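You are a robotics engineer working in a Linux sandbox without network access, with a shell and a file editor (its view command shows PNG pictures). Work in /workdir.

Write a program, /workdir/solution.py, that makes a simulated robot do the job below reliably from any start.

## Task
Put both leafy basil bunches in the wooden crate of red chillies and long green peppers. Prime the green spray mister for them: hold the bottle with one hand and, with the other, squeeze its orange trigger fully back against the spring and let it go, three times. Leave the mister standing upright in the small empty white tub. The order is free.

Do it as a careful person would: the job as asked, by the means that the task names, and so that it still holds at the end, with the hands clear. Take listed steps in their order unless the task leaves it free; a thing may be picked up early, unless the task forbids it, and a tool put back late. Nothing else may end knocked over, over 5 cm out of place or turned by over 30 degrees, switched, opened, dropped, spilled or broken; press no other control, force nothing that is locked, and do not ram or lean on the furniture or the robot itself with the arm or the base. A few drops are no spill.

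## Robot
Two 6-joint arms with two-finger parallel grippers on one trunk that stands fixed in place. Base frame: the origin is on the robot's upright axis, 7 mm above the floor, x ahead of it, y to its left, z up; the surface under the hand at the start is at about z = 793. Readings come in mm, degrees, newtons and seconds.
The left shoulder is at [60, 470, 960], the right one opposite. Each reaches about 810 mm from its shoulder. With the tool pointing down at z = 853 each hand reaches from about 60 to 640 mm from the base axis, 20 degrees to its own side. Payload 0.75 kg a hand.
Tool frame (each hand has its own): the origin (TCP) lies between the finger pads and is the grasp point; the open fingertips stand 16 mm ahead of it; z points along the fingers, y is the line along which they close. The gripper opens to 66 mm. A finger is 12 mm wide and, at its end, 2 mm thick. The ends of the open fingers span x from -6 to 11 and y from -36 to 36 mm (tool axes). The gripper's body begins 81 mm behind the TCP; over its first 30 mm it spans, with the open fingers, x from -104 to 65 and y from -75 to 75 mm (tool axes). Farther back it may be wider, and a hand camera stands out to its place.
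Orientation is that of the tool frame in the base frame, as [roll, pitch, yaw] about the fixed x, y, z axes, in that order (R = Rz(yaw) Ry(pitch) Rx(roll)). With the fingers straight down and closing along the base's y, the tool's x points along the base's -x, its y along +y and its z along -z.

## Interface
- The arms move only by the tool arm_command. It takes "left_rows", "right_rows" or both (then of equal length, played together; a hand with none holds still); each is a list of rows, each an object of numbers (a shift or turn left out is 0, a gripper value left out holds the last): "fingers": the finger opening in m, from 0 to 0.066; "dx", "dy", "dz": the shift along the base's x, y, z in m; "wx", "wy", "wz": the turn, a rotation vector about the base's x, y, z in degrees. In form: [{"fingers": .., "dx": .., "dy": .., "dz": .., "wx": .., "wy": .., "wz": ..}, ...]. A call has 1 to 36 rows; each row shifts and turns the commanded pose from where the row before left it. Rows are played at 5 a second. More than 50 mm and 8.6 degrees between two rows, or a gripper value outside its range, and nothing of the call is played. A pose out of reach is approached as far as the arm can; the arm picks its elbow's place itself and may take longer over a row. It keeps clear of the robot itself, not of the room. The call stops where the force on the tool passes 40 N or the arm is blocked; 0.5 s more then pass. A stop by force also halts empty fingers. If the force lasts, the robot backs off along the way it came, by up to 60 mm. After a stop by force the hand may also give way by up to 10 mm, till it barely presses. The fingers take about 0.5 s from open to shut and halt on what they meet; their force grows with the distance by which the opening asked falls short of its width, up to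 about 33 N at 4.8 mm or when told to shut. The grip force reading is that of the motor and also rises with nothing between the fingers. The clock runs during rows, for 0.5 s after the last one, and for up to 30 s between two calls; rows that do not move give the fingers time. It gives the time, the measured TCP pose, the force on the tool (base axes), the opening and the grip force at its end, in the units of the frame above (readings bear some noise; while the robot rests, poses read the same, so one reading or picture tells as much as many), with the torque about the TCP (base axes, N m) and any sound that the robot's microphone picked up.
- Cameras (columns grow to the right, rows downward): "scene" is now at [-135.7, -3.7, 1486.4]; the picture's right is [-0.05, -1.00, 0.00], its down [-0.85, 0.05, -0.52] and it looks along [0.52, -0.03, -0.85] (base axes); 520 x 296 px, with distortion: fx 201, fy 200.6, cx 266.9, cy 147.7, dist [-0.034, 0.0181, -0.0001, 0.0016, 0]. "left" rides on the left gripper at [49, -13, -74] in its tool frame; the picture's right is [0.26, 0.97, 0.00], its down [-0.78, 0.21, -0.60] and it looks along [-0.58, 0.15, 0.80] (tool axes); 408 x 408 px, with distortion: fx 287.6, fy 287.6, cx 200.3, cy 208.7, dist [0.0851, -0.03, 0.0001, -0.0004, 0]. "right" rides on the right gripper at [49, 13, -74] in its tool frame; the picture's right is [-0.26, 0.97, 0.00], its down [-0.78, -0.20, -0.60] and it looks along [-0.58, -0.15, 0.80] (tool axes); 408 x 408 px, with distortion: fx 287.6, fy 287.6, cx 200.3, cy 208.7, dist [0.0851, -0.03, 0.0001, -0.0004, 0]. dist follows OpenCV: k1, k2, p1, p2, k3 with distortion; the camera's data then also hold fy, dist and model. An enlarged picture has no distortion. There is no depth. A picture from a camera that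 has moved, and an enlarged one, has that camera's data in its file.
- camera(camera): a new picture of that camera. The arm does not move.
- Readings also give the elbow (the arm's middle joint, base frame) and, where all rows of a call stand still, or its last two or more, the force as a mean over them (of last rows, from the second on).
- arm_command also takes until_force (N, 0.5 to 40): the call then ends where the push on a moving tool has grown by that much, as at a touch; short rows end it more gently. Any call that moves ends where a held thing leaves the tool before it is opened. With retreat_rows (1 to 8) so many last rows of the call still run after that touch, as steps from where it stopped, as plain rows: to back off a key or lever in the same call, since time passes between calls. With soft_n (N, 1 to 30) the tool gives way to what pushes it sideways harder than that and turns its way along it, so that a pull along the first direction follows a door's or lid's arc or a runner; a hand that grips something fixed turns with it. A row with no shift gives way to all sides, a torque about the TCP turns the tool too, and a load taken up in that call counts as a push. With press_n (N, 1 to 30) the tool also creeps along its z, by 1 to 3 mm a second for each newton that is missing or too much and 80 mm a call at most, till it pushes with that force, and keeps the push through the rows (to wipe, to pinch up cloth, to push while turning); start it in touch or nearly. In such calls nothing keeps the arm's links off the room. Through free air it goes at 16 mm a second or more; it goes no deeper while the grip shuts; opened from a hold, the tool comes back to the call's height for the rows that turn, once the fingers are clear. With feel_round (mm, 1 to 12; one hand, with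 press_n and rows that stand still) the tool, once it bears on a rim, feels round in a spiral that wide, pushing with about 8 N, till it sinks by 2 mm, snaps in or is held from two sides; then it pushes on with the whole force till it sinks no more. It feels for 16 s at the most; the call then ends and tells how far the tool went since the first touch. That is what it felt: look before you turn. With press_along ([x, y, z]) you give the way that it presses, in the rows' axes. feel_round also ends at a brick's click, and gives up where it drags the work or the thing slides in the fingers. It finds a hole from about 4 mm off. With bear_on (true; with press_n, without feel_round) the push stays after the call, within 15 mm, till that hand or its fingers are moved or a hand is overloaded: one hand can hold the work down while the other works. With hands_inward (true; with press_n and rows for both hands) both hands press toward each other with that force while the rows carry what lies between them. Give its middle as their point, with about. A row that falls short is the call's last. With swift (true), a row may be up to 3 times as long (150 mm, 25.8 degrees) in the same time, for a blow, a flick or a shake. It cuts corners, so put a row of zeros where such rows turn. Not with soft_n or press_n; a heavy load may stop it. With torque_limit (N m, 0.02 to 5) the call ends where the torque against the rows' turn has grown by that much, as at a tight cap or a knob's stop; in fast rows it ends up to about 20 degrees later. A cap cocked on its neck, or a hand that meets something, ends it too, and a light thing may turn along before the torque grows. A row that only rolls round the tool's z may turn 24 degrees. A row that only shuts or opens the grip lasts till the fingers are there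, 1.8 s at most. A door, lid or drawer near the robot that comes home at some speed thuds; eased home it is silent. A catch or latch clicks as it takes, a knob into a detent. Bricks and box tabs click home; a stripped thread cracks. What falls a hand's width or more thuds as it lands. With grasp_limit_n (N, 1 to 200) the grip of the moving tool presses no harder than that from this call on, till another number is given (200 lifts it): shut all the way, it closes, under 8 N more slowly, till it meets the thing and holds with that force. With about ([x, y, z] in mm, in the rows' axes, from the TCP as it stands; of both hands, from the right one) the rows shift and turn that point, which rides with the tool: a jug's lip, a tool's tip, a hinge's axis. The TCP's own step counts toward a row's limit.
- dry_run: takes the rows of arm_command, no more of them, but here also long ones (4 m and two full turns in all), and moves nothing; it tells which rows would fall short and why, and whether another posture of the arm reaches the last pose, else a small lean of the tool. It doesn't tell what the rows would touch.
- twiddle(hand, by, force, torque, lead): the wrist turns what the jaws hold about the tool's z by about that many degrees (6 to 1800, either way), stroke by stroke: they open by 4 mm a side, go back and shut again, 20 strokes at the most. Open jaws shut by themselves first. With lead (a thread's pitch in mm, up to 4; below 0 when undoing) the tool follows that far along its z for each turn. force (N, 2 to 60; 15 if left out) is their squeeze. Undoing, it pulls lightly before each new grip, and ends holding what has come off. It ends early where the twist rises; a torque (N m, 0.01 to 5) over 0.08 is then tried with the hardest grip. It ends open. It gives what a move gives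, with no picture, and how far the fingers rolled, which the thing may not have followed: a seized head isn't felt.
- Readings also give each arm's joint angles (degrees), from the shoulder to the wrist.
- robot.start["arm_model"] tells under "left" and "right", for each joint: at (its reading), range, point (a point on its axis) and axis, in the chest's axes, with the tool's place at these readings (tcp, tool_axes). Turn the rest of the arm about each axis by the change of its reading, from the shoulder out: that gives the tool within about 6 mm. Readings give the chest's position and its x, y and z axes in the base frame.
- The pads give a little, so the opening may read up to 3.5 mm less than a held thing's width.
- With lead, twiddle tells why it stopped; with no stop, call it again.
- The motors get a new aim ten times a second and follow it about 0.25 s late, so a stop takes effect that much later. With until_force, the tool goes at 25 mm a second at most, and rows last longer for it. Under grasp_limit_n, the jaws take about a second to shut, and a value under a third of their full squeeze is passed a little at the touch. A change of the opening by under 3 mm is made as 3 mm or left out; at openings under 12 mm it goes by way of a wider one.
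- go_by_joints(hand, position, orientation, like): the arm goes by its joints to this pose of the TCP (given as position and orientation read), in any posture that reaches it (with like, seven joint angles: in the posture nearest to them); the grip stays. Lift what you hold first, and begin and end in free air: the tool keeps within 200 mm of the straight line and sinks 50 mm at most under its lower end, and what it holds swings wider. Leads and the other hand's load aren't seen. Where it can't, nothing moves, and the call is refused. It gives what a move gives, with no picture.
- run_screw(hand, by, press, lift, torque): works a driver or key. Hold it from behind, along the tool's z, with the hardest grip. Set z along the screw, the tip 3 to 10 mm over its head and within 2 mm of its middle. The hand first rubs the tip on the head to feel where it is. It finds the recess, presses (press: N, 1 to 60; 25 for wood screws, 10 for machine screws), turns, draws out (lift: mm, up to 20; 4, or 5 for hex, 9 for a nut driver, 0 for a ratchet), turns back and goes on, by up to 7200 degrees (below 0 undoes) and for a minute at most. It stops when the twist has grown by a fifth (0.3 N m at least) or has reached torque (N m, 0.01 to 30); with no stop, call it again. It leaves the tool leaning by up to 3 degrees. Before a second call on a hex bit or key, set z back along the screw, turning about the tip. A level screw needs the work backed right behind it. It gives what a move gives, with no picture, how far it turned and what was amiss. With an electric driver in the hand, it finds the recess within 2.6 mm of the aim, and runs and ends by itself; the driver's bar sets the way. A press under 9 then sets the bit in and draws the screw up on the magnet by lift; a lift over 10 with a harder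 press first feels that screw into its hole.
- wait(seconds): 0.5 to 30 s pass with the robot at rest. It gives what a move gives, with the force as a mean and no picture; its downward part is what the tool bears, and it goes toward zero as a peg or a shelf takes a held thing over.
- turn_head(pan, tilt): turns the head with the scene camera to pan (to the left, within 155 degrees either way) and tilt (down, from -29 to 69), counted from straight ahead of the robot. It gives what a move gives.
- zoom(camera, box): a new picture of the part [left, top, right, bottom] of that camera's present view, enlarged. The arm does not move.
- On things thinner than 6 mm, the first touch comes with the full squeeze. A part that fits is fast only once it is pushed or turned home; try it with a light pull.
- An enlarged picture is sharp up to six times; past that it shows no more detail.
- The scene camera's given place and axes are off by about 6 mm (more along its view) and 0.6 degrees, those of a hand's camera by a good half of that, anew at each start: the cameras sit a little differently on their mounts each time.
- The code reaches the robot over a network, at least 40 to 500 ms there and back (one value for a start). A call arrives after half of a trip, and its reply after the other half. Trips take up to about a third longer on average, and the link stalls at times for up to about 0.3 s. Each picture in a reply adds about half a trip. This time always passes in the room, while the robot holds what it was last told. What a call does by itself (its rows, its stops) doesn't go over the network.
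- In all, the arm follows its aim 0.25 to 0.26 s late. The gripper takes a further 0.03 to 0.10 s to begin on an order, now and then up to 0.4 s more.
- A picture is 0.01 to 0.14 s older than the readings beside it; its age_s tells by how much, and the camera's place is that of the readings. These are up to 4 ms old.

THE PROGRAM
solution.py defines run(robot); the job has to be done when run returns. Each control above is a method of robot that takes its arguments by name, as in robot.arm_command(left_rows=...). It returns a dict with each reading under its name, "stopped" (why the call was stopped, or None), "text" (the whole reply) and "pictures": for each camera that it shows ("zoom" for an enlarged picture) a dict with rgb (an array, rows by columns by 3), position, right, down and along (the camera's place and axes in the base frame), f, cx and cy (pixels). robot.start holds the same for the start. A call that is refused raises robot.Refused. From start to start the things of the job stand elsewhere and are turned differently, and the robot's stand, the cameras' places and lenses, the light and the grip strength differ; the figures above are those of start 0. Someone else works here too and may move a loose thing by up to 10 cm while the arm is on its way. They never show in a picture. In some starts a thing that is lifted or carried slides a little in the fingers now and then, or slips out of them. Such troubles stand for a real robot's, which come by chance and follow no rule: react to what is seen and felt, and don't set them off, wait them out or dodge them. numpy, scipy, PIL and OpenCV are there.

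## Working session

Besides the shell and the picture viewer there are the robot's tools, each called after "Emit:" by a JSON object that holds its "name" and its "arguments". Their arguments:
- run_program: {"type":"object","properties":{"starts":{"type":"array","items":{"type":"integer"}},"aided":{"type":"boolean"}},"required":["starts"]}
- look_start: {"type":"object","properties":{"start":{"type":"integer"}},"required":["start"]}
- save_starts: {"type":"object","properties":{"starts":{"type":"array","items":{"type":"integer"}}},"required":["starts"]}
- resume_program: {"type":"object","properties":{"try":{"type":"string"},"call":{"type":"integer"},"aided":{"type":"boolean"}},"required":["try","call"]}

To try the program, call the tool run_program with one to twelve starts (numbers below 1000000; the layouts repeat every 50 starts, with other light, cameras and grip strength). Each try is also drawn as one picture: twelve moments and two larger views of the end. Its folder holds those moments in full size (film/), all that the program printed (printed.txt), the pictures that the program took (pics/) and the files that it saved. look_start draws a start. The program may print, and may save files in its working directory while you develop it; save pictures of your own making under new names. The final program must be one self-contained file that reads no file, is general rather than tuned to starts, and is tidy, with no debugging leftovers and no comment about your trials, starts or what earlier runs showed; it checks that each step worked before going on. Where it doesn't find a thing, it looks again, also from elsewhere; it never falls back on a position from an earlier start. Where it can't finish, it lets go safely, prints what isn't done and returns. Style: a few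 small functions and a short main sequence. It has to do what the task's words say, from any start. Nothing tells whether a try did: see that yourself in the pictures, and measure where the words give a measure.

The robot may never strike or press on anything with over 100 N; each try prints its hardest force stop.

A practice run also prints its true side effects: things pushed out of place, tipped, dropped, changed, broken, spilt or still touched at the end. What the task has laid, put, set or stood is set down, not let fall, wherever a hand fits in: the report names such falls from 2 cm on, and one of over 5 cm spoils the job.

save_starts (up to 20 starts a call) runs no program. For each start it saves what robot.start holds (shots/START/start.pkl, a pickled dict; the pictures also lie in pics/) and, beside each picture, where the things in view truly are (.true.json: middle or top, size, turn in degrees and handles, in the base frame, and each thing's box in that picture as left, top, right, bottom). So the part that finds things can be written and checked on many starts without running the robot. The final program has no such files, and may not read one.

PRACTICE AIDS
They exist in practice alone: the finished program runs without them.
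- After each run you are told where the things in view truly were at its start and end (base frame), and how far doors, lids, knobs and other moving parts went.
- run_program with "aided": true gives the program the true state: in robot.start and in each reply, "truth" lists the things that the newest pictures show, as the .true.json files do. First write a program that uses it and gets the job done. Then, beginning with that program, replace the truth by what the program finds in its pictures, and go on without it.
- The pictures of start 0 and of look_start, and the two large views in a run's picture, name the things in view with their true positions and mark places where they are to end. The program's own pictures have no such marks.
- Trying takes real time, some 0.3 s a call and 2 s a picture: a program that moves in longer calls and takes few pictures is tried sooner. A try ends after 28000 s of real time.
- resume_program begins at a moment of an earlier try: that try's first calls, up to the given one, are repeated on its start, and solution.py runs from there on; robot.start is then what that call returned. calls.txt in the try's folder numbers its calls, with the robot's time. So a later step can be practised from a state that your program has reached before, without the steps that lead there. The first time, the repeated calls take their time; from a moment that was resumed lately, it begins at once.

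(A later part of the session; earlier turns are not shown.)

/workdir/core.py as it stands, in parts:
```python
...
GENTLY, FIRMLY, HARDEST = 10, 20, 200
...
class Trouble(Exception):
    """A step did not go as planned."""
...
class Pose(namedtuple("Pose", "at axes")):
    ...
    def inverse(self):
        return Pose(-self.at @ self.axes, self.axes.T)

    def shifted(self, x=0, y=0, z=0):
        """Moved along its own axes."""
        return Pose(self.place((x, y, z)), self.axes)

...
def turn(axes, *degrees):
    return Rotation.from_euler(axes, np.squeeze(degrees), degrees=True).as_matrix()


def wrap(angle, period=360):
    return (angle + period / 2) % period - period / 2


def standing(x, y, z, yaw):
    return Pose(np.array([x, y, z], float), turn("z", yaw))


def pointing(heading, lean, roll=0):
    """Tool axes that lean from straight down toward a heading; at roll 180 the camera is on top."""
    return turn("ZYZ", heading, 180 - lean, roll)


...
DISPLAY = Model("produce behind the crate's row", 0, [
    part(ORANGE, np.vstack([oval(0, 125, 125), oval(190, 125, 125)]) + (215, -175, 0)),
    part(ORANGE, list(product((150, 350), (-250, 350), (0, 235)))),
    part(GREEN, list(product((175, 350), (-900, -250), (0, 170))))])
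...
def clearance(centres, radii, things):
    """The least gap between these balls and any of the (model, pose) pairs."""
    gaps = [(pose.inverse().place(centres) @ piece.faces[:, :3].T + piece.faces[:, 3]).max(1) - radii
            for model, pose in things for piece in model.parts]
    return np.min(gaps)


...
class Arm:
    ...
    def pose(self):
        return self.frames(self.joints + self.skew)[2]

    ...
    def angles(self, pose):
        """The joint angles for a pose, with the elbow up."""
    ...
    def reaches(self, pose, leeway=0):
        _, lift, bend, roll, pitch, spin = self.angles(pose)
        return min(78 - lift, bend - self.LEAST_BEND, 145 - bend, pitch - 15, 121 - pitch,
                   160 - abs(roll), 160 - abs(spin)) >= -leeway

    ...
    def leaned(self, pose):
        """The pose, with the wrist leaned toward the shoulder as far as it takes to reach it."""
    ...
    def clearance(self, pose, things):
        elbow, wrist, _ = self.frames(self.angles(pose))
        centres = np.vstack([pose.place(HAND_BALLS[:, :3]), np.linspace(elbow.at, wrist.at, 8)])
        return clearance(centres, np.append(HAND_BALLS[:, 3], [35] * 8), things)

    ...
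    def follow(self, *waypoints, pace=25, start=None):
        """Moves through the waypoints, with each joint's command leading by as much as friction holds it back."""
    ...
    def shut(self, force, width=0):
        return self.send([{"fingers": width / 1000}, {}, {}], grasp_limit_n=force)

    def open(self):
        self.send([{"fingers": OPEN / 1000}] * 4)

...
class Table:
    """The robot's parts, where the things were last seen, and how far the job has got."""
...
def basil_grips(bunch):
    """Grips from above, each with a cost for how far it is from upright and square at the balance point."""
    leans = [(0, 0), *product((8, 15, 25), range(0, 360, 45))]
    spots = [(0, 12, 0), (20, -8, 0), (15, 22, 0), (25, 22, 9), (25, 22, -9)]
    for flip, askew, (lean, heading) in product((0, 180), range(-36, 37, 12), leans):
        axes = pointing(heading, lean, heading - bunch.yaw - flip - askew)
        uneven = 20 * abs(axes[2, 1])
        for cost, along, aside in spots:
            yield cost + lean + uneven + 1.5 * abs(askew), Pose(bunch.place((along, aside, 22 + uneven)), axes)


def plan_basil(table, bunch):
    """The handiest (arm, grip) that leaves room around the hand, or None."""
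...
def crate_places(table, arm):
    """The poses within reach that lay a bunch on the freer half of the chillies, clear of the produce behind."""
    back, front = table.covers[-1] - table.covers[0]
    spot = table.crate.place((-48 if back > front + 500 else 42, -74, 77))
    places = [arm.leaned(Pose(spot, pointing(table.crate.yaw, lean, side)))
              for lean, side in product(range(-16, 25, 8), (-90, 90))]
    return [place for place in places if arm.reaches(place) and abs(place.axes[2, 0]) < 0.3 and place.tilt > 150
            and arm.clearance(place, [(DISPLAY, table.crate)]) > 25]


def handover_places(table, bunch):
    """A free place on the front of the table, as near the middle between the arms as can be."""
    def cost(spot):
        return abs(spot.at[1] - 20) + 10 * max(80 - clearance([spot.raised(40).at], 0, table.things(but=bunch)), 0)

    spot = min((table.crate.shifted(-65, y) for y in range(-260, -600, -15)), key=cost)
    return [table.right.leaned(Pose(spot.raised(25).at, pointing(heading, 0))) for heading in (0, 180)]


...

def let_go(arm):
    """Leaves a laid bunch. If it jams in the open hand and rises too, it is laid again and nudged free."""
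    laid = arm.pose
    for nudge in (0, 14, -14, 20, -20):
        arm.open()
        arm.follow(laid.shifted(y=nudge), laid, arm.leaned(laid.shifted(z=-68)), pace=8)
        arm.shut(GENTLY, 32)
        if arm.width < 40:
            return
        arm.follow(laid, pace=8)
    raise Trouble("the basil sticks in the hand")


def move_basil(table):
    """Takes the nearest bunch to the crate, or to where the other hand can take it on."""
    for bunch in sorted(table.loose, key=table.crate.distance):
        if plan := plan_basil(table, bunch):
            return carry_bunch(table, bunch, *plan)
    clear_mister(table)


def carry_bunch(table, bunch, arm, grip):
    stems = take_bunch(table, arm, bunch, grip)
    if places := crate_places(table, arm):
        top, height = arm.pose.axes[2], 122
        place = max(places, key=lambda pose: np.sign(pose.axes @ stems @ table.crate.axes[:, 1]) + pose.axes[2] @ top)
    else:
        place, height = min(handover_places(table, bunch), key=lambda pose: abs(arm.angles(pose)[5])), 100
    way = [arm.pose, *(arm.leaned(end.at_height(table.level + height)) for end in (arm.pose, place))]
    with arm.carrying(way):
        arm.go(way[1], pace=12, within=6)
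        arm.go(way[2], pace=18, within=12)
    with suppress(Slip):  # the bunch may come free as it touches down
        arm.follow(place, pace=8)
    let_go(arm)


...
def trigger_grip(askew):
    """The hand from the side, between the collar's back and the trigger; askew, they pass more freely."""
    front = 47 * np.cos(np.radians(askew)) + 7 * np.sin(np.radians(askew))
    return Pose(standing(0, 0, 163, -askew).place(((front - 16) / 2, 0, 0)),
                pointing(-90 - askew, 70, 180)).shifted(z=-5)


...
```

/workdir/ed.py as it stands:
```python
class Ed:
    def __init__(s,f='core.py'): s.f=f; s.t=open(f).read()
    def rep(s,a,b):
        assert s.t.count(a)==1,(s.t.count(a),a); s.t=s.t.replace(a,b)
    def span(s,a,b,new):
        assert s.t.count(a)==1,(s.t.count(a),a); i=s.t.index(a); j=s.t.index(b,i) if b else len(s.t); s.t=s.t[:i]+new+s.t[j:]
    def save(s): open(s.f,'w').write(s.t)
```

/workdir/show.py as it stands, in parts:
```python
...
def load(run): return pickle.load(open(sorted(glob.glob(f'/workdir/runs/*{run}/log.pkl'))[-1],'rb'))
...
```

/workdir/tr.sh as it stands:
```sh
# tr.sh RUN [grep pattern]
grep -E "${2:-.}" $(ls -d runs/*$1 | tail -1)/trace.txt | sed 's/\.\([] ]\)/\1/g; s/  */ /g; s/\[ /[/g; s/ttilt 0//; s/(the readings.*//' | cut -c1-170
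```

```bash
cd /workdir && sh tr.sh 025_start14 "held|shut|open|PRINT" | sed -n 9,50p; echo; sh tr.sh 025_start10 "held basil|shut|open|PRINT|!!|count" | head -30; echo; sh tr.sh 025_start6 "shut left|heard" | tail -6
```

```text
[50 104s] shut left w 32.8 [479 167 957] lean 17 q [-40 35 67 11 65 -131] 
[51 106s] open left [479 168 957]
[70 134s] held basil [352 -88 836] [-14 5 2] tilt 0 foot 810.0 w 57.2
[70 134s] shut left w 57.2 [356 -84 837] lean 25 q [-64 59 50 8 46 -52] 
[71 136s] held basil [354 -86 924] [-13 4 2] tilt 1 foot 896.0 w 57.2
[72 137s] held basil [354 -87 929] [-13 4 2] tilt 0 foot 903.0 w 57.2
[73 141s] held basil [410 165 943] [-16 0 3] tilt 20 foot 895.0 w 57.2
[74 142s] held basil [405 169 929] [-17 -0 2] tilt 21 foot 880.0 w 57.2
[75 145s] held basil [410 168 892] [-17 -2 -7] tilt 22 foot 850.0 w 57.2
[76 147s] open left [410 172 892]
[78 151s] shut left w 64.1 [387 172 952] lean 16 q [-47 23 86 13 60 -140] 
[80 155s] open left [409 171 893]
[82 160s] shut left w 64.1 [392 172 957] lean 17 q [-47 22 86 13 59 -141] 
[84 164s] open left [409 173 894]
[86 169s] shut left w 64.1 [391 173 956] lean 17 q [-47 22 86 13 60 -140] 
[88 173s] open left [409 171 892]
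[90 178s] shut left w 64.1 [391 172 957] lean 17 q [-47 22 86 13 59 -141] 
[91 181s] held basil [409 170 894] [-17 1 5] tilt 48 foot 835.0 w 63.7
[92 183s] held basil [409 170 894] [-17 1 5] tilt 48 foot 835.0 w 63.7
[92 183s] open left [409 173 894]
[93 187s] held basil [392 169 956] [-17 1 4] tilt 47 foot 899.0 w 63.7
[94 188s] held basil [392 169 956] [-17 1 4] tilt 47 foot 899.0 w 63.7
[94 188s] shut left w 63.7 [391 172 956] lean 17 q [-47 22 86 14 60 -141] 
[95 190s] held basil [410 169 893] [-17 1 4] tilt 47 foot 837.0 w 63.7
[95 190s] PRINT Looking again: the basil sticks in the hand
[96 192s] held basil [410 169 893] [-17 0 5] tilt 47 foot 836.0 w 63.7
[96 192s] open left [409 172 893]
[97 193s] held basil [406 170 904] [-18 1 4] tilt 47 foot 848.0 w 63.7
[98 194s] held basil [401 169 923] [-17 1 4] tilt 47 foot 866.0 w 63.7
[99 195s] held basil [398 170 935] [-17 1 4] tilt 47 foot 877.0 w 63.7
[100 196s] held basil [392 170 951] [-17 1 4] tilt 47 foot 894.0 w 63.7
[101 203s] held basil [284 520 1167] [-14 -1 3] tilt 59 foot 1119.0 w 63.7
[102 204s] held basil [285 523 1156] [-14 -2 4] tilt 62 foot 1106.0 w 63.7
[116 220s] held basil [280 240 1137] [-12 -0 3] tilt 62 foot 1088.0 w 63.7
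[117 221s] held basil [285 238 1113] [-12 -0 3] tilt 62 foot 1065.0 w 63.7
[119 222s] held basil [285 238 1113] [-12 -0 3] tilt 62 foot 1064.0 w 63.7
[119 222s] open left [282 239 1114]
[120 226s] held basil [286 522 1158] [-14 -2 4] tilt 61 foot 1108.0 w 63.7
[121 226s] held basil [281 522 1163] [-15 -1 4] tilt 61 foot 1114.0 w 63.7
[122 232s] held basil [227 282 1139] [-9 0 4] tilt 72 foot 1085.0 w 63.7
[123 235s] held basil [228 282 948] [-9 3 5] tilt 72 foot 895.0 w 63.7
[125 236s] held basil [236 246 901] [-9 5 6] tilt 71 foot 848.0 w 63.7

[8 13s] count_packed [1098 621] 0 level 800
[32 66s] count_packed [1080 549] 0 level 794
[44 89s] held basil [375 81 813] [-8 -0 -18] tilt 0 foot 794.0 w 51.3
[44 89s] shut left w 51.3 [377 81 815] lean 0 q [-51 51 67 -0 62 -39] 
[45 92s] held basil [376 80 913] [-8 -0 -17] tilt 0 foot 894.0 w 51.3
[46 96s] held basil [510 248 916] [-6 1 -19] tilt 17 foot 891.0 w 51.3
[47 98s] held basil [509 250 871] [-6 1 -19] tilt 17 foot 844.0 w 51.3
[48 100s] open left [511 251 873]
[50 106s] held basil [492 248 940] [6 -7 71] tilt 17 foot 821.0 w 33.3
[50 106s] shut left w 33.3 [494 249 942] lean 17 q [-30 29 79 8 57 -119] 
[51 108s] open left [494 249 943]
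[59 118s] count_packed [6831 981] 1 level 794
[71 136s] held basil [385 -81 819] [-1 1 -5] tilt 0 foot 794.0 w 56.8
[71 136s] shut left w 56.8 [386 -81 819] lean 25 q [-54 68 36 -20 58 -108] 
[72 138s] held basil [383 -79 891] [-30 11 60] tilt 0 foot 794.0 w 36.0
[72 138s] !! [] stopped in row 9 (left hand): the held thing left the tool; the commanded pose is now the measured one
[72 138s] PRINT Looking again: stopped in row 9 (left hand): the held thing left the tool; the commanded pose is now the measured one
[73 140s] open left [384 -79 891]
[81 152s] count_packed [6759 990] 1 level 794
[96 173s] held basil [384 -83 822] [3 1 -3] tilt 0 foot 794.0 w 57.5
[96 173s] shut left w 57.5 [384 -83 822] lean 26 q [-55 66 40 -18 54 67] 
[97 175s] held basil [382 -82 905] [2 1 -2] tilt 1 foot 877.0 w 57.5
[98 176s] held basil [383 -83 915] [2 1 -2] tilt 0 foot 887.0 w 57.5
[99 180s] held basil [408 261 918] [3 3 -6] tilt 22 foot 876.0 w 57.5
[100 183s] held basil [414 263 890] [-12 -13 32] tilt 25 foot 804.0 w 30.9
[100 183s] !! [] stopped in row 6 (left hand): the held thing left the tool; the commanded pose is now the measured one
[101 184s] open left [416 264 891]
[103 191s] held basil [404 261 958] [-7 -14 100] tilt 26 foot 804.0 w 33.3
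[103 191s] shut left w 33.3 [407 262 960] lean 8 q [-33 18 90 4 65 60] 
[104 192s] open left [407 262 960]

[142 319s] !! ['heard: click'] None
[142 319s] shut left w 51.4 [298 -78 970] lean 71 q [-83 48 67 81 62 71] 18.2
[144 323s] !! ['heard: click'] None
[144 323s] shut left w 51.1 [299 -78 970] lean 71 q [-83 48 67 81 62 71] 18.0
[146 327s] !! ['heard: click'] None
[146 327s] shut left w 50.8 [299 -78 969] lean 71 q [-83 48 67 81 62 71] 17.9
```

```bash
cd /workdir
for s in 3 0 2 4 5 6 8 10 11 12 13; do echo $s $(sh tr.sh 025_start$s "shut left" | tail -3 | awk '{print $6"/"$9$NF}'); done
cat > solution.py <<'E'
import numpy as np
def run(robot):
    def do(tag, rows, **k):
        r = robot.arm_command(left_rows=rows, **k)
        t=[t for t in r['truth'] if 'trigger' in t['name']]; m=[t for t in r['truth'] if t['name']=='water mister']
        if tag: print(tag, np.round(r['left_position']), r['left_grip_width'], r['left_finger_force'], t and t[0].get('now'), m and (m[0]['centre'], m[0]['yaw'], m[0]['tilt']), 'click' in r['text'])
    op=[{'fingers':.066}]*2
    do('shut',[{'fingers':0},{},{}],grasp_limit_n=200); robot.camera(camera='left'); robot.camera(camera='right')
    do('hold',[{}]*10)
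    do('wig',[{'dz':-.002},{'dz':.002}]*3)
    for dz in (-.005,-.005):
        do('',op); do('',[{'dz':dz}]); do('lower',[{'fingers':0},{},{}],grasp_limit_n=200)
E
```

```text
3 50.8/958]20.0 50.6/957]20.0 50.2/957]20.0
0 51.1/960]20.0 50.8/960]20.0 50.4/960]20.0
2 50.0/974]20.0 49.4/974]20.0 49.2/974]20.0
4 49.4/971]20.0 49.2/971]20.0 49.0/971]20.0
5 50.2/953]20.0 49.4/953]20.0 48.9/953]20.0
6 51.4/970]18.2 51.1/970]18.0 50.8/969]17.9
8 48.8/972]20.0 48.4/972]20.0 48.2/972]20.0
10 49.0/961]20.0 49.0/961]20.0 48.6/960]20.0
11 50.4/965]20.0 49.9/965]20.0 49.7/965]20.0
12 50.2/955]20.0 49.7/954]20.0 48.9/954]20.0
13 50.1/965]20.0 49.7/966]20.0 48.7/965]20.0
```

Emit:
{"name": "resume_program", "arguments": {"try": "025_start6", "call": 141, "aided": true}}

```text
start 6: the program ran to its end; ended at 334 s after 11 calls; force stops 0; side effects: mister is still touched; mister trigger is still touched; picture: runs/026_start6/film.png
truly, at the start (base frame, mm): basil bunch middle [305.0, -95.0, 844.0], turned -2.0 degrees; chilli crate middle [367.0, 152.0, 848.0], turned -92.0 degrees; basil bunch middle [310.0, -225.0, 836.0], turned -169.0 degrees; water mister middle [327.0, -395.0, 920.0], turned -94.0 degrees; water mister trigger middle [329.0, -364.0, 988.0], turned to -0.0 degrees (shut 0.0, open 20.0); small serving tub top [440.0, -252.0, 810.0], turned -92.0 degrees; orange tomato middle [547.0, 309.0, 917.0], turned -81.0 degrees; long green pepper middle [389.0, 303.0, 820.0], turned -18.0 degrees; yellow plum tomato middle [643.0, 415.0, 937.0], turned 21.0 degrees; long green pepper middle [372.0, 281.0, 844.0], turned -4.0 degrees; yellow plum tomato middle [639.0, 344.0, 936.0], turned -35.0 degrees; yellow plum tomato middle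 [647.0, 411.0, 894.0], turned 0.0 degrees; yellow plum tomato middle [635.0, 370.0, 892.0], turned 71.0 degrees; yellow plum tomato middle [657.0, 380.0, 917.0], turned 150.0 degrees; yellow plum tomato middle [674.0, 388.0, 957.0], turned 88.0 degrees; long green pepper middle [282.0, 241.0, 866.0], turned -101.0 degrees
truly, at the end (base frame, mm): basil bunch middle [427.0, 73.0, 887.0], turned 91.0 degrees; chilli crate middle [367.0, 152.0, 848.0], turned -92.0 degrees; basil bunch middle [318.0, 88.0, 883.0], turned 100.0 degrees; water mister middle [294.0, -79.0, 920.0], turned -84.0 degrees; water mister trigger middle [291.0, -57.0, 988.0], turned to 20.0 degrees (shut 0.0, open 20.0); small serving tub top [440.0, -252.0, 810.0], turned -92.0 degrees; pink beef tomato middle [439.0, -73.0, 844.0], turned -83.0 degrees; red chilli middle [368.0, 51.0, 838.0], turned 159.0 degrees; red chilli middle [410.0, 21.0, 821.0], turned 161.0 degrees; red chilli middle [421.0, 41.0, 819.0], turned 165.0 degrees; red chilli middle [369.0, 83.0, 834.0], turned -172.0 degrees; small serving tub middle [440.0, -252.0, 835.0], turned -92.0 degrees; red chilli middle [409.0, 89.0, 841.0], turned -163.0 degrees; yellow oxheart tomato middle [537.0, -72.0, 931.0], turned -78.0 degrees; yellow oxheart tomato middle [516.0, 17.0, 946.0], turned -80.0 degrees; red chilli middle [358.0, 105.0, 818.0], turned -178.0 degrees
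truly, parts that move: water mister trigger turns from 0 (shut) to 20 (open) degrees: -0 at the start, -0 to 20 on the way, 20 at the end
shut [306. -69. 971.] 51.4 27.4 18.2 ([295.0, -80.0, 920.0], -88.0, 1) True
hold [306. -69. 971.] 51.4 27.8 18.3 ([295.0, -80.0, 920.0], -88.0, 1) False
wig [306. -69. 971.] 51.4 27.5 18.7 ([295.0, -80.0, 920.0], -88.0, 1) False
lower [307. -70. 967.] 49.3 28.8 20.0 ([295.0, -80.0, 920.0], -86.0, 1) True
lower [306. -70. 964.] 47.2 29.5 20.0 ([294.0, -79.0, 920.0], -84.0, 1) True
```

```bash
cd /workdir && sed -i 's/for dz in (-.005,-.005):/for dz in (-.010,-.004,-.004,-.004,-.004,-.004):/; /hold/d; /wig/d' solution.py
```

```text
(no output)
```

Emit:
{"name": "resume_program", "arguments": {"try": "025_start6", "call": 141, "aided": true}}

```text
start 6: the program ran to its end; ended at 349 s after 21 calls; force stops 0; side effects: mister is still touched; picture: runs/027_start6/film.png
truly, at the start (base frame, mm): basil bunch middle [305.0, -95.0, 844.0], turned -2.0 degrees; chilli crate middle [367.0, 152.0, 848.0], turned -92.0 degrees; basil bunch middle [310.0, -225.0, 836.0], turned -169.0 degrees; water mister middle [327.0, -395.0, 920.0], turned -94.0 degrees; water mister trigger middle [329.0, -364.0, 988.0], turned to -0.0 degrees (shut 0.0, open 20.0); small serving tub top [440.0, -252.0, 810.0], turned -92.0 degrees; orange tomato middle [547.0, 309.0, 917.0], turned -81.0 degrees; long green pepper middle [389.0, 303.0, 820.0], turned -18.0 degrees; yellow plum tomato middle [643.0, 415.0, 937.0], turned 21.0 degrees; long green pepper middle [372.0, 281.0, 844.0], turned -4.0 degrees; yellow plum tomato middle [639.0, 344.0, 936.0], turned -35.0 degrees; yellow plum tomato middle [647.0,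 411.0, 894.0], turned 0.0 degrees; yellow plum tomato middle [635.0, 370.0, 892.0], turned 71.0 degrees; yellow plum tomato middle [657.0, 380.0, 917.0], turned 150.0 degrees; yellow plum tomato middle [674.0, 388.0, 957.0], turned 88.0 degrees; long green pepper middle [282.0, 241.0, 866.0], turned -101.0 degrees
truly, at the end (base frame, mm): basil bunch middle [427.0, 73.0, 887.0], turned 91.0 degrees; chilli crate middle [367.0, 152.0, 848.0], turned -92.0 degrees; basil bunch middle [318.0, 88.0, 883.0], turned 100.0 degrees; water mister middle [298.0, -78.0, 920.0], turned -89.0 degrees; water mister trigger middle [298.0, -47.0, 988.0], turned to -0.0 degrees (shut 0.0, open 20.0); small serving tub top [440.0, -252.0, 810.0], turned -92.0 degrees; pink beef tomato middle [439.0, -73.0, 844.0], turned -83.0 degrees; red chilli middle [368.0, 51.0, 838.0], turned 159.0 degrees; red chilli middle [410.0, 21.0, 821.0], turned 161.0 degrees; red chilli middle [421.0, 41.0, 819.0], turned 165.0 degrees; red chilli middle [369.0, 83.0, 834.0], turned -172.0 degrees; small serving tub middle [440.0, -252.0, 835.0], turned -92.0 degrees; red chilli middle [409.0, 89.0, 841.0], turned -163.0 degrees; yellow oxheart tomato middle [537.0, -72.0, 931.0], turned -78.0 degrees; red chilli middle [358.0, 105.0, 818.0], turned -178.0 degrees; yellow oxheart tomato middle [516.0, 17.0, 946.0], turned -80.0 degrees
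truly, parts that move: water mister trigger turns from 0 (shut) to 20 (open) degrees: -0 at the start, -0 to 20 on the way, -0 at the end
shut [306. -69. 971.] 51.4 27.4 18.2 ([295.0, -80.0, 920.0], -88.0, 1) True
lower [306. -69. 965.] 48.3 28.8 20.0 ([294.0, -79.0, 920.0], -86.0, 1) True
lower [306. -69. 960.] 44.4 29.0 20.0 ([295.0, -79.0, 920.0], -87.0, 1) True
lower [305. -71. 956.] 40.6 29.1 20.0 ([295.0, -79.0, 920.0], -87.0, 1) True
lower [303. -72. 952.] 37.1 28.8 20.0 ([295.0, -79.0, 921.0], -88.0, 1) True
lower [303. -72. 950.] 36.0 28.2 20.0 ([296.0, -79.0, 920.0], -89.0, 0) True
lower [301. -74. 949.] 29.7 28.8 -0.0 ([298.0, -78.0, 920.0], -89.0, 1) True
```

```bash
cd /workdir
python3 - <<'E'
from ed import Ed
e=Ed()
e.rep("standing(0, 0, 163, -askew)","standing(0, 0, 153, -askew)")
e.rep("between the collar's back and the trigger","between the neck's back and the trigger's tip")
e.rep("yield cost + lean + uneven + 1.5 * abs(askew),","yield cost + lean + uneven ** 2 + 1.5 * abs(askew),")
e.span('    spot = table.crate.place((-48 if','def handover_places','''    spot = table.crate.place((-40, -76, 66) if back > front + 500 else (42, -74, 77))
    places = [Pose(spot, table.crate.axes @ turn("xy", pitch, -lean) @ pointing(side, 0))
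              for pitch, lean, side in product(range(-8, 25, 8), range(-16, 25, 8), (-90, 90))]
    return [place for place in places if arm.reaches(place) and arm.clearance(place, [(DISPLAY, table.crate)]) > 25]


''')
e.span('def let_go','def move_basil','''def let_go(arm):
    """Leaves a laid bunch. If it jams in the open hand and rises too, it is laid lower and nudged free."""
    laid = arm.pose
    for nudge in (0, 14, -14, 20, -20):
        arm.open()
        arm.follow(arm.pose.shifted(y=nudge), arm.pose, arm.leaned(laid.shifted(z=-68)), pace=8)
        arm.shut(GENTLY, 32)
        if arm.width < 40:
            return
        arm.follow(laid.shifted(z=20), pace=8)
    raise Trouble("the basil sticks in the hand")


''')
e.rep('''        top, height = arm.pose.axes[2], 122
        place = max(places, key=lambda pose: np.sign(pose.axes @ stems @ table.crate.axes[:, 1]) + pose.axes[2] @ top)
''','''        _, peppers, up = (table.crate.axes @ turn("x", 10)).T  # the stems come to rest on the peppers
        place = max(places, key=lambda pose: np.sign(peppers @ pose.axes @ stems) + up @ pose.axes @ arm.pose.axes[2])
        height = 122
''')
e.save()
E
cat > tp.py <<'E'
"""offline: plan_basil on truth layouts"""
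import json,glob,pickle,types,sys
from core import *
np.set_printoptions(precision=0,suppress=True,linewidth=200)
def things(s):
    out={}
    for f in glob.glob(f'shots/{s}/pics/*.true.json'):
        for k,v in json.load(open(f)).items():
            if isinstance(v,list):
                for t in v:
                    if isinstance(t,dict): out[t['name'],tuple(t.get('centre') or t.get('top'))]=t
    return list(out.values())
def table_of(s):
    T=things(s); g=lambda n:[t for t in T if t['name']==n]
    robot=types.SimpleNamespace(start=pickle.load(open(f'shots/{s}/start.pkl','rb')))
    t=Table(robot); c=g('chilli crate')[0]; t.level=z=c['foot_top_z'][0]
    t.crate=standing(*c['centre'][:2],z,c['yaw']+93); m=g('water mister')[0]; t.mister=standing(*m['centre'][:2],z,m['yaw']+180).shifted(-10)
    u=g('small serving tub')[0]; t.tub=standing(*(u.get('top') or u['centre'])[:2],z,u['yaw']); t.tomato=t.crate.shifted(69,-226)
    t.loose=[standing(*b['centre'][:2],z,b['yaw']).shifted(-20) for b in g('basil bunch')]; t.covers=[np.zeros(2)]
    return t
if __name__=='__main__':
  for s in range(40):
    t=table_of(s); o=[]
    for k in range(5):
        if not t.loose: break
        for b in sorted(t.loose,key=t.crate.distance):
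            if p:=plan_basil(t,b): break
        else: o.append('NONE'); break
        arm,g=p; t.loose=[x for x in t.loose if x is not b]
        o.append('%s L%.0f/%.0f a%.0f b%.0f'%(arm.side[0],180-g.tilt,np.degrees(np.arcsin(abs(g.axes[2,1]))),wrap(g.yaw-b.yaw,180),arm.angles(g)[2]))
        if crate_places(t,arm): t.covers.append(np.array([4000,0])); o[-1]+=' in'
        else:
            pl=min(handover_places(t,b),key=lambda pose: abs(arm.angles(pose)[5])); n=pl@g.inverse()@b; t.loose.append(standing(*n.at[:2],t.level,n.yaw)); o[-1]+=' over %.0f'%n.yaw
    print(s,' | '.join(o))
E
python3 tp.py
```

```text
0 l L0/0 a0 b47 in | r L0/0 a0 b89 in
1 l L8/6 a-0 b40 in | l L25/16 a3 b48 in
2 l L8/5 a0 b65 in | l L0/0 a0 b46 in
3 l L8/5 a-0 b48 in | l L15/11 a1 b35 in
4 l L8/6 a-0 b50 in | l L15/2 a0 b41 in
5 l L8/6 a0 b55 in | l L8/6 a0 b45 in
6 r L8/8 a0 b91 in | r L0/0 a0 b106 in
7 l L8/0 a-0 b32 in | r L0/0 a0 b112 in
8 l L8/8 a-0 b79 in | l L0/0 a0 b41 in
9 l L8/8 a0 b68 in | l L8/5 a0 b51 in
10 l L8/8 a0 b60 in | l L25/9 a-2 b40 in
11 l L8/6 a0 b60 in | l L0/0 a-0 b38 in
12 l L8/8 a0 b73 in | l L15/6 a-1 b36 in
13 l L8/8 a0 b59 in | r L0/0 a0 b72 over -0 | l L0/0 a0 b57 in
14 l L8/6 a-0 b43 in | r L0/0 a0 b70 over 0 | l L0/0 a0 b37 in
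15 l L0/0 a0 b87 in | l L0/0 a-0 b54 in
16 l L8/6 a-0 b33 in | r L8/0 a-0 b86 in
17 r L8/8 a-0 b89 in | r L0/0 a0 b111 in
18 l L0/0 a0 b50 in | r L0/0 a0 b80 over 0 | l L0/0 a0 b48 in
19 l L8/6 a-0 b46 in | r L8/4 a-0 b99 in
20 l L0/0 a0 b47 in | r L0/0 a0 b100 in
21 l L8/6 a-0 b37 in | r L0/0 a0 b93 over 0 | l L8/0 a0 b40 in
22 l L8/6 a0 b53 in | r L0/0 a0 b94 in
23 l L8/5 a-0 b42 in | r L15/5 a1 b51 over -2 | l L15/1 a-0 b43 in
24 l L0/0 a0 b67 in | r L0/0 a0 b66 over -0 | l L8/0 a-0 b49 in
25 l L8/6 a0 b75 in | l L0/0 a-0 b57 in
26 r L0/0 a0 b95 in | r L0/0 a0 b108 in
27 r L0/0 a-24 b89 in | r L0/0 a0 b106 in
28 l L0/0 a0 b56 in | r L0/0 a0 b60 over -0 | l L0/0 a0 b47 in
29 l L8/6 a0 b38 in | r L0/0 a0 b92 in
30 l L8/6 a-0 b49 in | r L0/0 a0 b79 over -0 | l L0/0 a0 b44 in
31 l L8/8 a-0 b60 in | l L8/1 a0 b51 in
32 l L0/0 a0 b34 in | r L0/0 a0 b95 in
33 l L0/0 a-24 b67 in | l L0/0 a0 b45 in
34 l L8/6 a-0 b42 in | r L0/0 a0 b93 in
35 l L8/8 a-0 b77 in | l L0/0 a-0 b45 in
36 l L8/8 a-0 b59 in | r L0/0 a0 b65 over 0 | l L0/0 a0 b51 in
37 l L8/8 a0 b54 in | r L0/0 a-0 b81 over -0 | l L0/0 a0 b52 in
38 l L8/8 a0 b67 in | l L0/0 a0 b51 in
39 l L8/6 a-0 b33 in | r L8/3 a0 b112 in
```

```bash
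cd /workdir && python3 - <<'E'
from ed import Ed
e=Ed()
e.rep("product(range(-8, 25, 8), range(-16, 25, 8), (-90, 90))","product(range(-8, 17, 8), range(-16, 25, 8), (-90, 90))")
e.save()
e=Ed('tp.py')
e.rep("""        if crate_places(t,arm): t.covers.append(np.array([4000,0])); o[-1]+=' in'""","""        if P:=crate_places(t,arm):
            _,pe,up=(t.crate.axes@turn('x',10)).T; st=b.axes[:,0]@g.axes
            pl=max(P,key=lambda pose: np.sign(pe@pose.axes@st)+up@pose.axes@g.axes[2]); n=t.crate.inverse()@pl@g.inverse()@b
            t.covers.append(np.array([4000,0])); o[-1]+=' in(%d) y%.0f up%.0f roll%.0f b%.0f'%(len(P),n.yaw,np.degrees(np.arcsin(n.axes[2,0])),np.degrees(np.arcsin(n.axes[2,1])),arm.angles(pl)[2])""")
e.save()
E
python3 tp.py
```

```text
0 l L0/0 a0 b47 in(13) y90 up0 roll-16 b84 | l L25/0 a0 b50 in(42) y90 up-9 roll0 b77
1 l L8/6 a-0 b40 in(14) y88 up-5 roll-22 b71 | l L25/16 a3 b48 in(47) y92 up-3 roll1 b78
2 l L8/5 a0 b65 in(14) y90 up-2 roll-13 b92 | l L0/0 a0 b46 in(45) y90 up8 roll-0 b95
3 l L8/5 a-0 b48 in(11) y88 up-6 roll-21 b88 | l L15/11 a1 b35 in(41) y92 up6 roll3 b84
4 l L8/6 a-0 b50 in(12) y88 up-5 roll-22 b88 | l L15/2 a0 b41 in(41) y90 up1 roll2 b80
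5 l L8/6 a0 b55 in(14) y90 up-3 roll-14 b90 | l L8/6 a0 b45 in(43) y92 up11 roll-2 b91
6 r L8/8 a0 b91 in(2) y97 up15 roll-32 b39 | r L0/0 a0 b106 in(15) y90 up16 roll0 b40
7 l L8/0 a-0 b32 in(14) y93 up7 roll-24 b64 | r L0/0 a0 b112 in(3) y95 up15 roll-16 b36
8 l L8/8 a-0 b79 in(13) y89 up-8 roll-16 b103 | l L0/0 a0 b41 in(44) y90 up8 roll0 b106
9 l L8/8 a0 b68 in(14) y89 up-8 roll-16 b91 | l L8/5 a0 b51 in(46) y89 up6 roll3 b93
10 l L8/8 a0 b60 in(14) y89 up-7 roll-16 b78 | l L25/9 a-2 b40 in(48) y90 up15 roll1 b98
11 l L8/6 a0 b60 in(13) y90 up-3 roll-14 b93 | l L0/0 a-0 b38 in(43) y90 up8 roll0 b94
12 l L8/8 a0 b73 in(14) y89 up-7 roll-16 b88 | l L15/6 a-1 b36 in(47) y91 up14 roll-2 b104
13 l L8/8 a0 b59 in(14) y89 up-8 roll-16 b86 | r L0/0 a0 b72 over -0 | l L0/0 a0 b57 in(46) y90 up8 roll0 b90
14 l L8/6 a-0 b43 in(14) y88 up-5 roll-22 b73 | r L0/0 a0 b70 over 0 | l L0/0 a0 b37 in(47) y90 up8 roll0 b74
15 l L0/0 a0 b87 in(14) y90 up0 roll-16 b92 | l L0/0 a-0 b54 in(48) y90 up8 roll0 b96
16 l L8/6 a-0 b33 in(14) y88 up-5 roll-22 b76 | r L8/0 a-0 b86 over 180 | l L8/0 a-0 b36 in(44) y90 up8 roll0 b81
17 r L8/8 a-0 b89 in(2) y97 up14 roll-32 b36 | r L0/0 a0 b111 in(13) y90 up16 roll0 b38
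18 l L0/0 a0 b50 in(12) y90 up0 roll-16 b88 | r L0/0 a0 b80 over 0 | l L0/0 a0 b48 in(42) y90 up8 roll0 b87
19 l L8/6 a-0 b46 in(11) y88 up-5 roll-22 b87 | r L8/4 a-0 b99 over 180 | l L0/0 a0 b43 in(41) y90 up8 roll0 b85
20 l L0/0 a0 b47 in(10) y90 up0 roll-16 b90 | r L0/0 a0 b100 over 180 | l L0/0 a0 b45 in(39) y90 up8 roll0 b88
21 l L8/6 a-0 b37 in(14) y88 up-5 roll-22 b67 | r L0/0 a0 b93 over 0 | l L8/0 a0 b40 in(48) y90 up8 roll0 b63
22 l L8/6 a0 b53 in(11) y95 up10 roll-18 b72 | r L0/0 a0 b94 in(2) y97 up15 roll-24 b31
23 l L8/5 a-0 b42 in(14) y88 up-6 roll-21 b74 | r L15/5 a1 b51 over -2 | l L15/1 a-0 b43 in(46) y90 up1 roll-1 b69
24 l L0/0 a0 b67 in(14) y90 up0 roll-16 b78 | r L0/0 a0 b66 over -0 | l L8/0 a-0 b49 in(48) y90 up8 roll-0 b78
25 l L8/6 a0 b75 in(13) y90 up-3 roll-14 b101 | l L0/0 a-0 b57 in(44) y90 up8 roll-0 b104
26 r L0/0 a0 b95 in(4) y93 up7 roll-24 b39 | r L0/0 a0 b108 in(25) y90 up8 roll0 b40
27 r L0/0 a-24 b89 in(4) y115 up-3 roll-25 b34 | r L0/0 a0 b106 in(21) y90 up8 roll-0 b35
28 l L0/0 a0 b56 in(14) y90 up0 roll-16 b88 | r L0/0 a0 b60 over -0 | l L0/0 a0 b47 in(43) y90 up8 roll-0 b87
29 l L8/6 a0 b38 in(10) y90 up-3 roll-14 b78 | r L0/0 a0 b92 in(6) y95 up15 roll-16 b37
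30 l L8/6 a-0 b49 in(14) y88 up-5 roll-22 b77 | r L0/0 a0 b79 over -0 | l L0/0 a0 b44 in(47) y90 up8 roll0 b78
31 l L8/8 a-0 b60 in(11) y89 up-9 roll-16 b98 | l L8/1 a0 b51 in(41) y90 up8 roll1 b91
32 l L0/0 a0 b34 in(13) y90 up0 roll-16 b79 | r L0/0 a0 b95 over 0 | l L8/0 a0 b38 in(42) y90 up8 roll0 b71
33 l L0/0 a-24 b67 in(14) y113 up-6 roll-15 b89 | l L0/0 a0 b45 in(46) y90 up8 roll0 b90
34 l L8/6 a-0 b42 in(10) y88 up-5 roll-22 b87 | r L0/0 a0 b93 in(1) y97 up15 roll-24 b36
35 l L8/8 a-0 b77 in(13) y89 up-8 roll-16 b103 | l L0/0 a-0 b45 in(43) y90 up8 roll0 b105
36 l L8/8 a-0 b59 in(13) y89 up-9 roll-16 b94 | r L0/0 a0 b65 over 0 | l L0/0 a0 b51 in(42) y90 up8 roll0 b94
37 l L8/8 a0 b54 in(14) y89 up-7 roll-16 b81 | r L0/0 a-0 b81 over -0 | l L0/0 a0 b52 in(47) y90 up8 roll0 b85
38 l L8/8 a0 b67 in(14) y89 up-7 roll-16 b83 | l L0/0 a0 b51 in(48) y90 up8 roll-0 b90
39 l L8/6 a-0 b33 in(11) y91 up5 roll-10 b77 | r L8/3 a0 b112 in(6) y94 up23 roll-11 b31
```

```bash
cd /workdir && python3 - <<'E'
from ed import Ed
e=Ed()
e.rep("product(range(-8, 17, 8), range(-16, 25, 8), (-90, 90))","product(range(-16, 17, 8), range(-16, 17, 8), (-90, 90))")
e.rep("(-40, -76, 66) if back > front + 500 else (42, -74, 77)","(-44, -76, 66) if back > front + 500 else (32, -73, 77)")
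e.save()
E
python3 tp.py | cut -c1-140
```

```text
0 l L0/0 a0 b47 in(20) y90 up0 roll-8 b81 | l L25/0 a0 b50 in(48) y90 up-9 roll0 b78
1 l L8/6 a-0 b40 in(20) y89 up-5 roll-14 b66 | l L25/16 a3 b48 in(50) y92 up-3 roll1 b79
2 l L8/5 a0 b65 in(20) y91 up6 roll-13 b90 | l L0/0 a0 b46 in(50) y90 up8 roll-0 b96
3 l L8/5 a-0 b48 in(20) y89 up-6 roll-13 b85 | l L15/11 a1 b35 in(46) y92 up6 roll3 b84
4 l L8/6 a-0 b50 in(20) y89 up-6 roll-14 b84 | l L15/2 a0 b41 in(47) y90 up1 roll2 b81
5 l L8/6 a0 b55 in(20) y90 up-3 roll-6 b86 | l L8/6 a0 b45 in(49) y92 up11 roll-2 b92
6 r L8/8 a0 b91 in(2) y95 up16 roll-24 b32 | r L0/0 a0 b106 in(12) y90 up16 roll0 b41
7 l L8/0 a-0 b32 in(20) y92 up8 roll-16 b60 | r L0/0 a0 b112 in(2) y95 up15 roll-16 b37
8 l L8/8 a-0 b79 in(20) y90 up-0 roll-16 b102 | l L0/0 a0 b41 in(49) y90 up8 roll0 b107
9 l L8/8 a0 b68 in(20) y90 up0 roll-16 b90 | l L8/5 a0 b51 in(50) y89 up6 roll3 b94
10 l L8/8 a0 b60 in(20) y90 up1 roll-16 b78 | l L25/9 a-2 b40 in(50) y89 up7 roll1 b102
11 l L8/6 a0 b60 in(20) y90 up-3 roll-6 b89 | l L0/0 a-0 b38 in(49) y90 up8 roll0 b95
12 l L8/8 a0 b73 in(20) y90 up1 roll-16 b88 | l L15/6 a-1 b36 in(50) y91 up14 roll-2 b105
13 l L8/8 a0 b59 in(20) y90 up0 roll-16 b85 | r L0/0 a0 b72 over -0 | l L0/0 a0 b57 in(50) y90 up8 roll0 b91
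14 l L8/6 a-0 b43 in(20) y89 up-5 roll-14 b68 | r L0/0 a0 b70 over 0 | l L0/0 a0 b37 in(50) y90 up8 roll0 b75
15 l L0/0 a0 b87 in(20) y90 up0 roll-8 b87 | l L0/0 a-0 b54 in(50) y90 up8 roll0 b97
16 l L8/6 a-0 b33 in(20) y89 up-5 roll-14 b72 | r L8/0 a-0 b86 over 180 | l L8/0 a-0 b36 in(49) y90 up8 roll0 b82
17 l L25/0 a0 b35 in(20) y88 up-9 roll-16 b59 | r L0/0 a0 b111 in(10) y90 up16 roll0 b39
18 l L0/0 a0 b50 in(20) y90 up0 roll-8 b85 | r L0/0 a0 b80 over 0 | l L0/0 a0 b48 in(47) y90 up8 roll0 b87
19 l L8/6 a-0 b46 in(20) y89 up-6 roll-14 b84 | r L8/4 a-0 b99 over 180 | l L0/0 a0 b43 in(47) y90 up8 roll0 b86
20 l L0/0 a0 b47 in(19) y90 up0 roll-8 b87 | r L0/0 a0 b100 over 180 | l L0/0 a0 b45 in(44) y90 up8 roll0 b88
21 l L8/6 a-0 b37 in(20) y89 up-5 roll-14 b61 | r L0/0 a0 b93 over 0 | l L8/0 a0 b40 in(50) y90 up8 roll0 b64
22 l L8/6 a0 b53 in(20) y93 up10 roll-10 b69 | r L0/0 a0 b94 over 0 | l L8/0 a0 b36 in(47) y90 up8 roll0 b73
23 l L8/5 a-0 b42 in(20) y89 up-6 roll-13 b70 | r L15/5 a1 b51 over -2 | l L15/1 a-0 b43 in(50) y90 up1 roll-1 b70
24 l L0/0 a0 b67 in(20) y90 up-0 roll-8 b73 | r L0/0 a0 b66 over -0 | l L8/0 a-0 b49 in(50) y90 up8 roll-0 b79
25 l L8/6 a0 b75 in(20) y90 up-3 roll-6 b97 | l L0/0 a-0 b57 in(49) y90 up8 roll-0 b104
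26 r L0/0 a0 b95 in(4) y92 up8 roll-16 b32 | r L0/0 a0 b108 in(20) y90 up8 roll0 b41
27 r L0/0 a-24 b89 in(2) y118 up7 roll-21 b42 | r L0/0 a0 b106 in(18) y90 up8 roll-0 b36
28 l L0/0 a0 b56 in(20) y90 up0 roll-8 b84 | r L0/0 a0 b60 over -0 | l L0/0 a0 b47 in(49) y90 up8 roll-0 b88
29 l L8/6 a0 b38 in(20) y91 up5 roll-14 b73 | r L0/0 a0 b92 in(2) y95 up15 roll-16 b38
30 l L8/6 a-0 b49 in(20) y89 up-5 roll-14 b72 | r L0/0 a0 b79 over -0 | l L0/0 a0 b44 in(50) y90 up8 roll0 b79
31 l L8/8 a-0 b60 in(20) y90 up-1 roll-16 b95 | l L8/1 a0 b51 in(47) y90 up8 roll1 b92
32 l L0/0 a0 b34 in(20) y90 up0 roll-8 b75 | r L0/0 a0 b95 over 0 | l L8/0 a0 b38 in(48) y90 up8 roll0 b72
33 l L0/0 a-24 b67 in(20) y114 up-3 roll-7 b85 | l L0/0 a0 b45 in(50) y90 up8 roll0 b91
34 l L8/6 a-0 b42 in(19) y89 up-6 roll-14 b84 | r L0/0 a0 b93 over -0 | l L0/0 a0 b40 in(44) y90 up8 roll0 b85
35 l L8/8 a-0 b77 in(20) y90 up-1 roll-16 b101 | l L0/0 a-0 b45 in(49) y90 up8 roll0 b106
36 l L8/8 a-0 b59 in(20) y90 up-1 roll-16 b91 | r L0/0 a0 b65 over 0 | l L0/0 a0 b51 in(48) y90 up8 roll0 b95
37 l L8/8 a0 b54 in(20) y90 up1 roll-16 b79 | r L0/0 a-0 b81 over -0 | l L0/0 a0 b52 in(50) y90 up8 roll0 b86
38 l L8/8 a0 b67 in(20) y90 up1 roll-16 b83 | l L0/0 a0 b51 in(50) y90 up8 roll-0 b91
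39 l L8/6 a-0 b33 in(20) y90 up5 roll-2 b74 | r L8/3 a0 b112 in(4) y94 up23 roll-11 b32
```

```bash
cd /workdir && cat core.py > solution.py && cat >> solution.py <<'E'

def run(robot):
    import pickle
    s = dict(robot.start); s["arm_model"] = ARM_MODEL
    s["pictures"] = {"left": robot.camera(camera="left")["pictures"]["left"]}
    class R:
        start = s; Refused = robot.Refused
        def arm_command(self, **k):
            r = robot.arm_command(**k); p = np.array(r['left_position'])
            for t in r['truth']:
                if t['name'] == 'basil bunch' and t['size'][0] == 112: print(p.round(), (t['centre'] - p).round(), t['yaw'], t['tilt'], r['left_grip_width'], r['stopped'])
            return r
    let_go(Arm(R(), "left"))
E
python3 - <<'E'
import pickle,json,numpy as np
m=pickle.load(open('/workdir/shots/14/start.pkl','rb'))['arm_model']
open('/workdir/solution.py','a').write('ARM_MODEL='+json.dumps(m,default=lambda a:a.tolist())+'\n')
E
cp solution.py exp_letgo.py
```

```text
(no output)
```

Emit:
{"name": "resume_program", "arguments": {"try": "025_start14", "call": 76, "aided": true}}

```text
start 14: the program crashed; ended at 147 s after 0 calls; force stops 0; side effects: basil is still touched; picture: runs/028_start14/film.png
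truly, at the start (base frame, mm): basil bunch middle [375.0, 9.0, 846.0], turned -5.0 degrees; chilli crate middle [449.0, 253.0, 851.0], turned -95.0 degrees; basil bunch middle [367.0, -80.0, 838.0], turned -5.0 degrees; water mister middle [506.0, -288.0, 922.0], turned 160.0 degrees; small serving tub top [502.0, -154.0, 813.0], turned -95.0 degrees; red chilli middle [364.0, 190.0, 822.0], turned 102.0 degrees; red chilli middle [421.0, 175.0, 822.0], turned 177.0 degrees; red chilli middle [427.0, 157.0, 825.0], turned -174.0 degrees; red chilli middle [443.0, 146.0, 838.0], turned -180.0 degrees; red chilli middle [446.0, 184.0, 838.0], turned -175.0 degrees; long green pepper middle [414.0, 274.0, 861.0], turned 80.0 degrees; small serving tub middle [502.0, -154.0, 837.0], turned -95.0 degrees; long green pepper middle [375.0, 321.0, 878.0], turned -114.0 degrees; red chilli middle [486.0, 127.0, 823.0], turned 168.0 degrees; long green pepper middle [355.0, 294.0, 836.0], turned 84.0 degrees; long green pepper middle [452.0, 283.0, 880.0], turned 94.0 degrees
truly, at the end (base frame, mm): basil bunch middle [505.0, 164.0, 888.0], turned 79.0 degrees; chilli crate middle [449.0, 253.0, 851.0], turned -95.0 degrees; basil bunch middle [411.0, 186.0, 888.0], turned 108.0 degrees; water mister middle [506.0, -288.0, 922.0], turned 160.0 degrees; small serving tub top [502.0, -154.0, 813.0], turned -95.0 degrees; red chilli middle [421.0, 175.0, 821.0], turned 178.0 degrees; red chilli middle [440.0, 147.0, 837.0], turned -176.0 degrees; red chilli middle [427.0, 157.0, 824.0], turned -174.0 degrees; red chilli middle [446.0, 184.0, 838.0], turned -174.0 degrees; red chilli middle [364.0, 190.0, 822.0], turned 102.0 degrees; red chilli middle [478.0, 174.0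, 825.0], turned 164.0 degrees; red chilli middle [437.0, 206.0, 820.0], turned 179.0 degrees; red chilli middle [464.0, 211.0, 834.0], turned 176.0 degrees; red chilli middle [489.0, 191.0, 846.0], turned -163.0 degrees; long green pepper middle [415.0, 273.0, 861.0], turned 79.0 degrees; red chilli middle [486.0, 126.0, 823.0], turned 167.0 degrees

  File "<frozen runpy>", line 203, in _run_module_as_main
  File "<frozen runpy>", line 88, in _run_code
          ~~~~~~~~~~~~~~^^^^^^^^^^^^^^^
  File "<frozen runpy>", line 294, in run_path
  File "<frozen runpy>", line 98, in _run_module_code
  File "<frozen runpy>", line 88, in _run_code
  File "solution.py", line 978, in <module>
    ARM_MODEL={"left": {"at": [60.56, 18.29, 0.0, 62.34, 0.11, 100.27, 60.44], "range": [[-175.0, 175.0], [-104.0, 70.0], [0.0, 0.0], [2.0, 178.0], [-175.0, 175.0], [-105.0, 126.0], [-175.0, 175.0]], "point": [[60.0, 470.0, -48.1], [60.0, 470.0, 0.0], [60.0, 470.0, 0.0], [134.1, 338.8, 266.2], [231.1, 166.9, 298.7], [279.6, 81.0, 315.0], [278.6, 82.3, 210.3]], "axis": [[0.0, 0.0, -1.0], [0.8709, 0.4915, 0.0], [0.0, 0.0, 0.0], [0.8709, 0.4915, 0.0], [-0.485, 0.8592, -0.1628], [0.871, 0.4913, -0.0018], [0.0093, -0.0127, 0.9999]], "slides": [false, false, false, false, false, false, false], "tcp": [277.8, 83.5, 115.3], "tool_axes": [[-1.0, 0.0016, 0.0085], [0.0017, 0.9999, 0.0127], [-0.0085, 0.0127, -0.9999]]}, "right": {"at": [50.11, 7.12, 0.0, 78.01, 0.15, 95.66, 49.92], "range": [[-175.0, 175.0], [-104.0, 70.0], [0.0, 0.0], [2.0, 178.0], [-175.0, 175.0], [-105.0, 126.0], [-175.0, 175.0]], "point": [[60.0, -470.0, -48.0], [60.0, -470.0, 0.0], [60.0, -470.0, 0.0], [121.8, -396.1, 290.3], [249.6, -243.2, 307.3], [313.5, -166.8, 315.7], [312.3, -167.7, 211.0]], "axis": [[0.0, 0.0, 1.0], [-0.7672,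 0.6414, 0.0], [0.0, 0.0, 0.0], [-0.7672, 0.6414, 0.0], [0.6391, 0.7645, 0.0848], [-0.7674, 0.6412, 0.0026], [-0.0109, -0.009, -0.9999]], "slides": [false, false, false, false, false, false, false], "tcp": [311.4, -168.6, 116.0], "tool_axes": [[-0.9999, -0.0027, 0.0102], [-0.0028, 1.0, -0.0089], [-0.0101, -0.009, -0.9999]]}}
                                                                                                                                                                                                                                                                                                                                                                                                                                                                                                                                                                 ^^^^^
NameError: name 'false' is not defined. Did you mean: 'False'?
```

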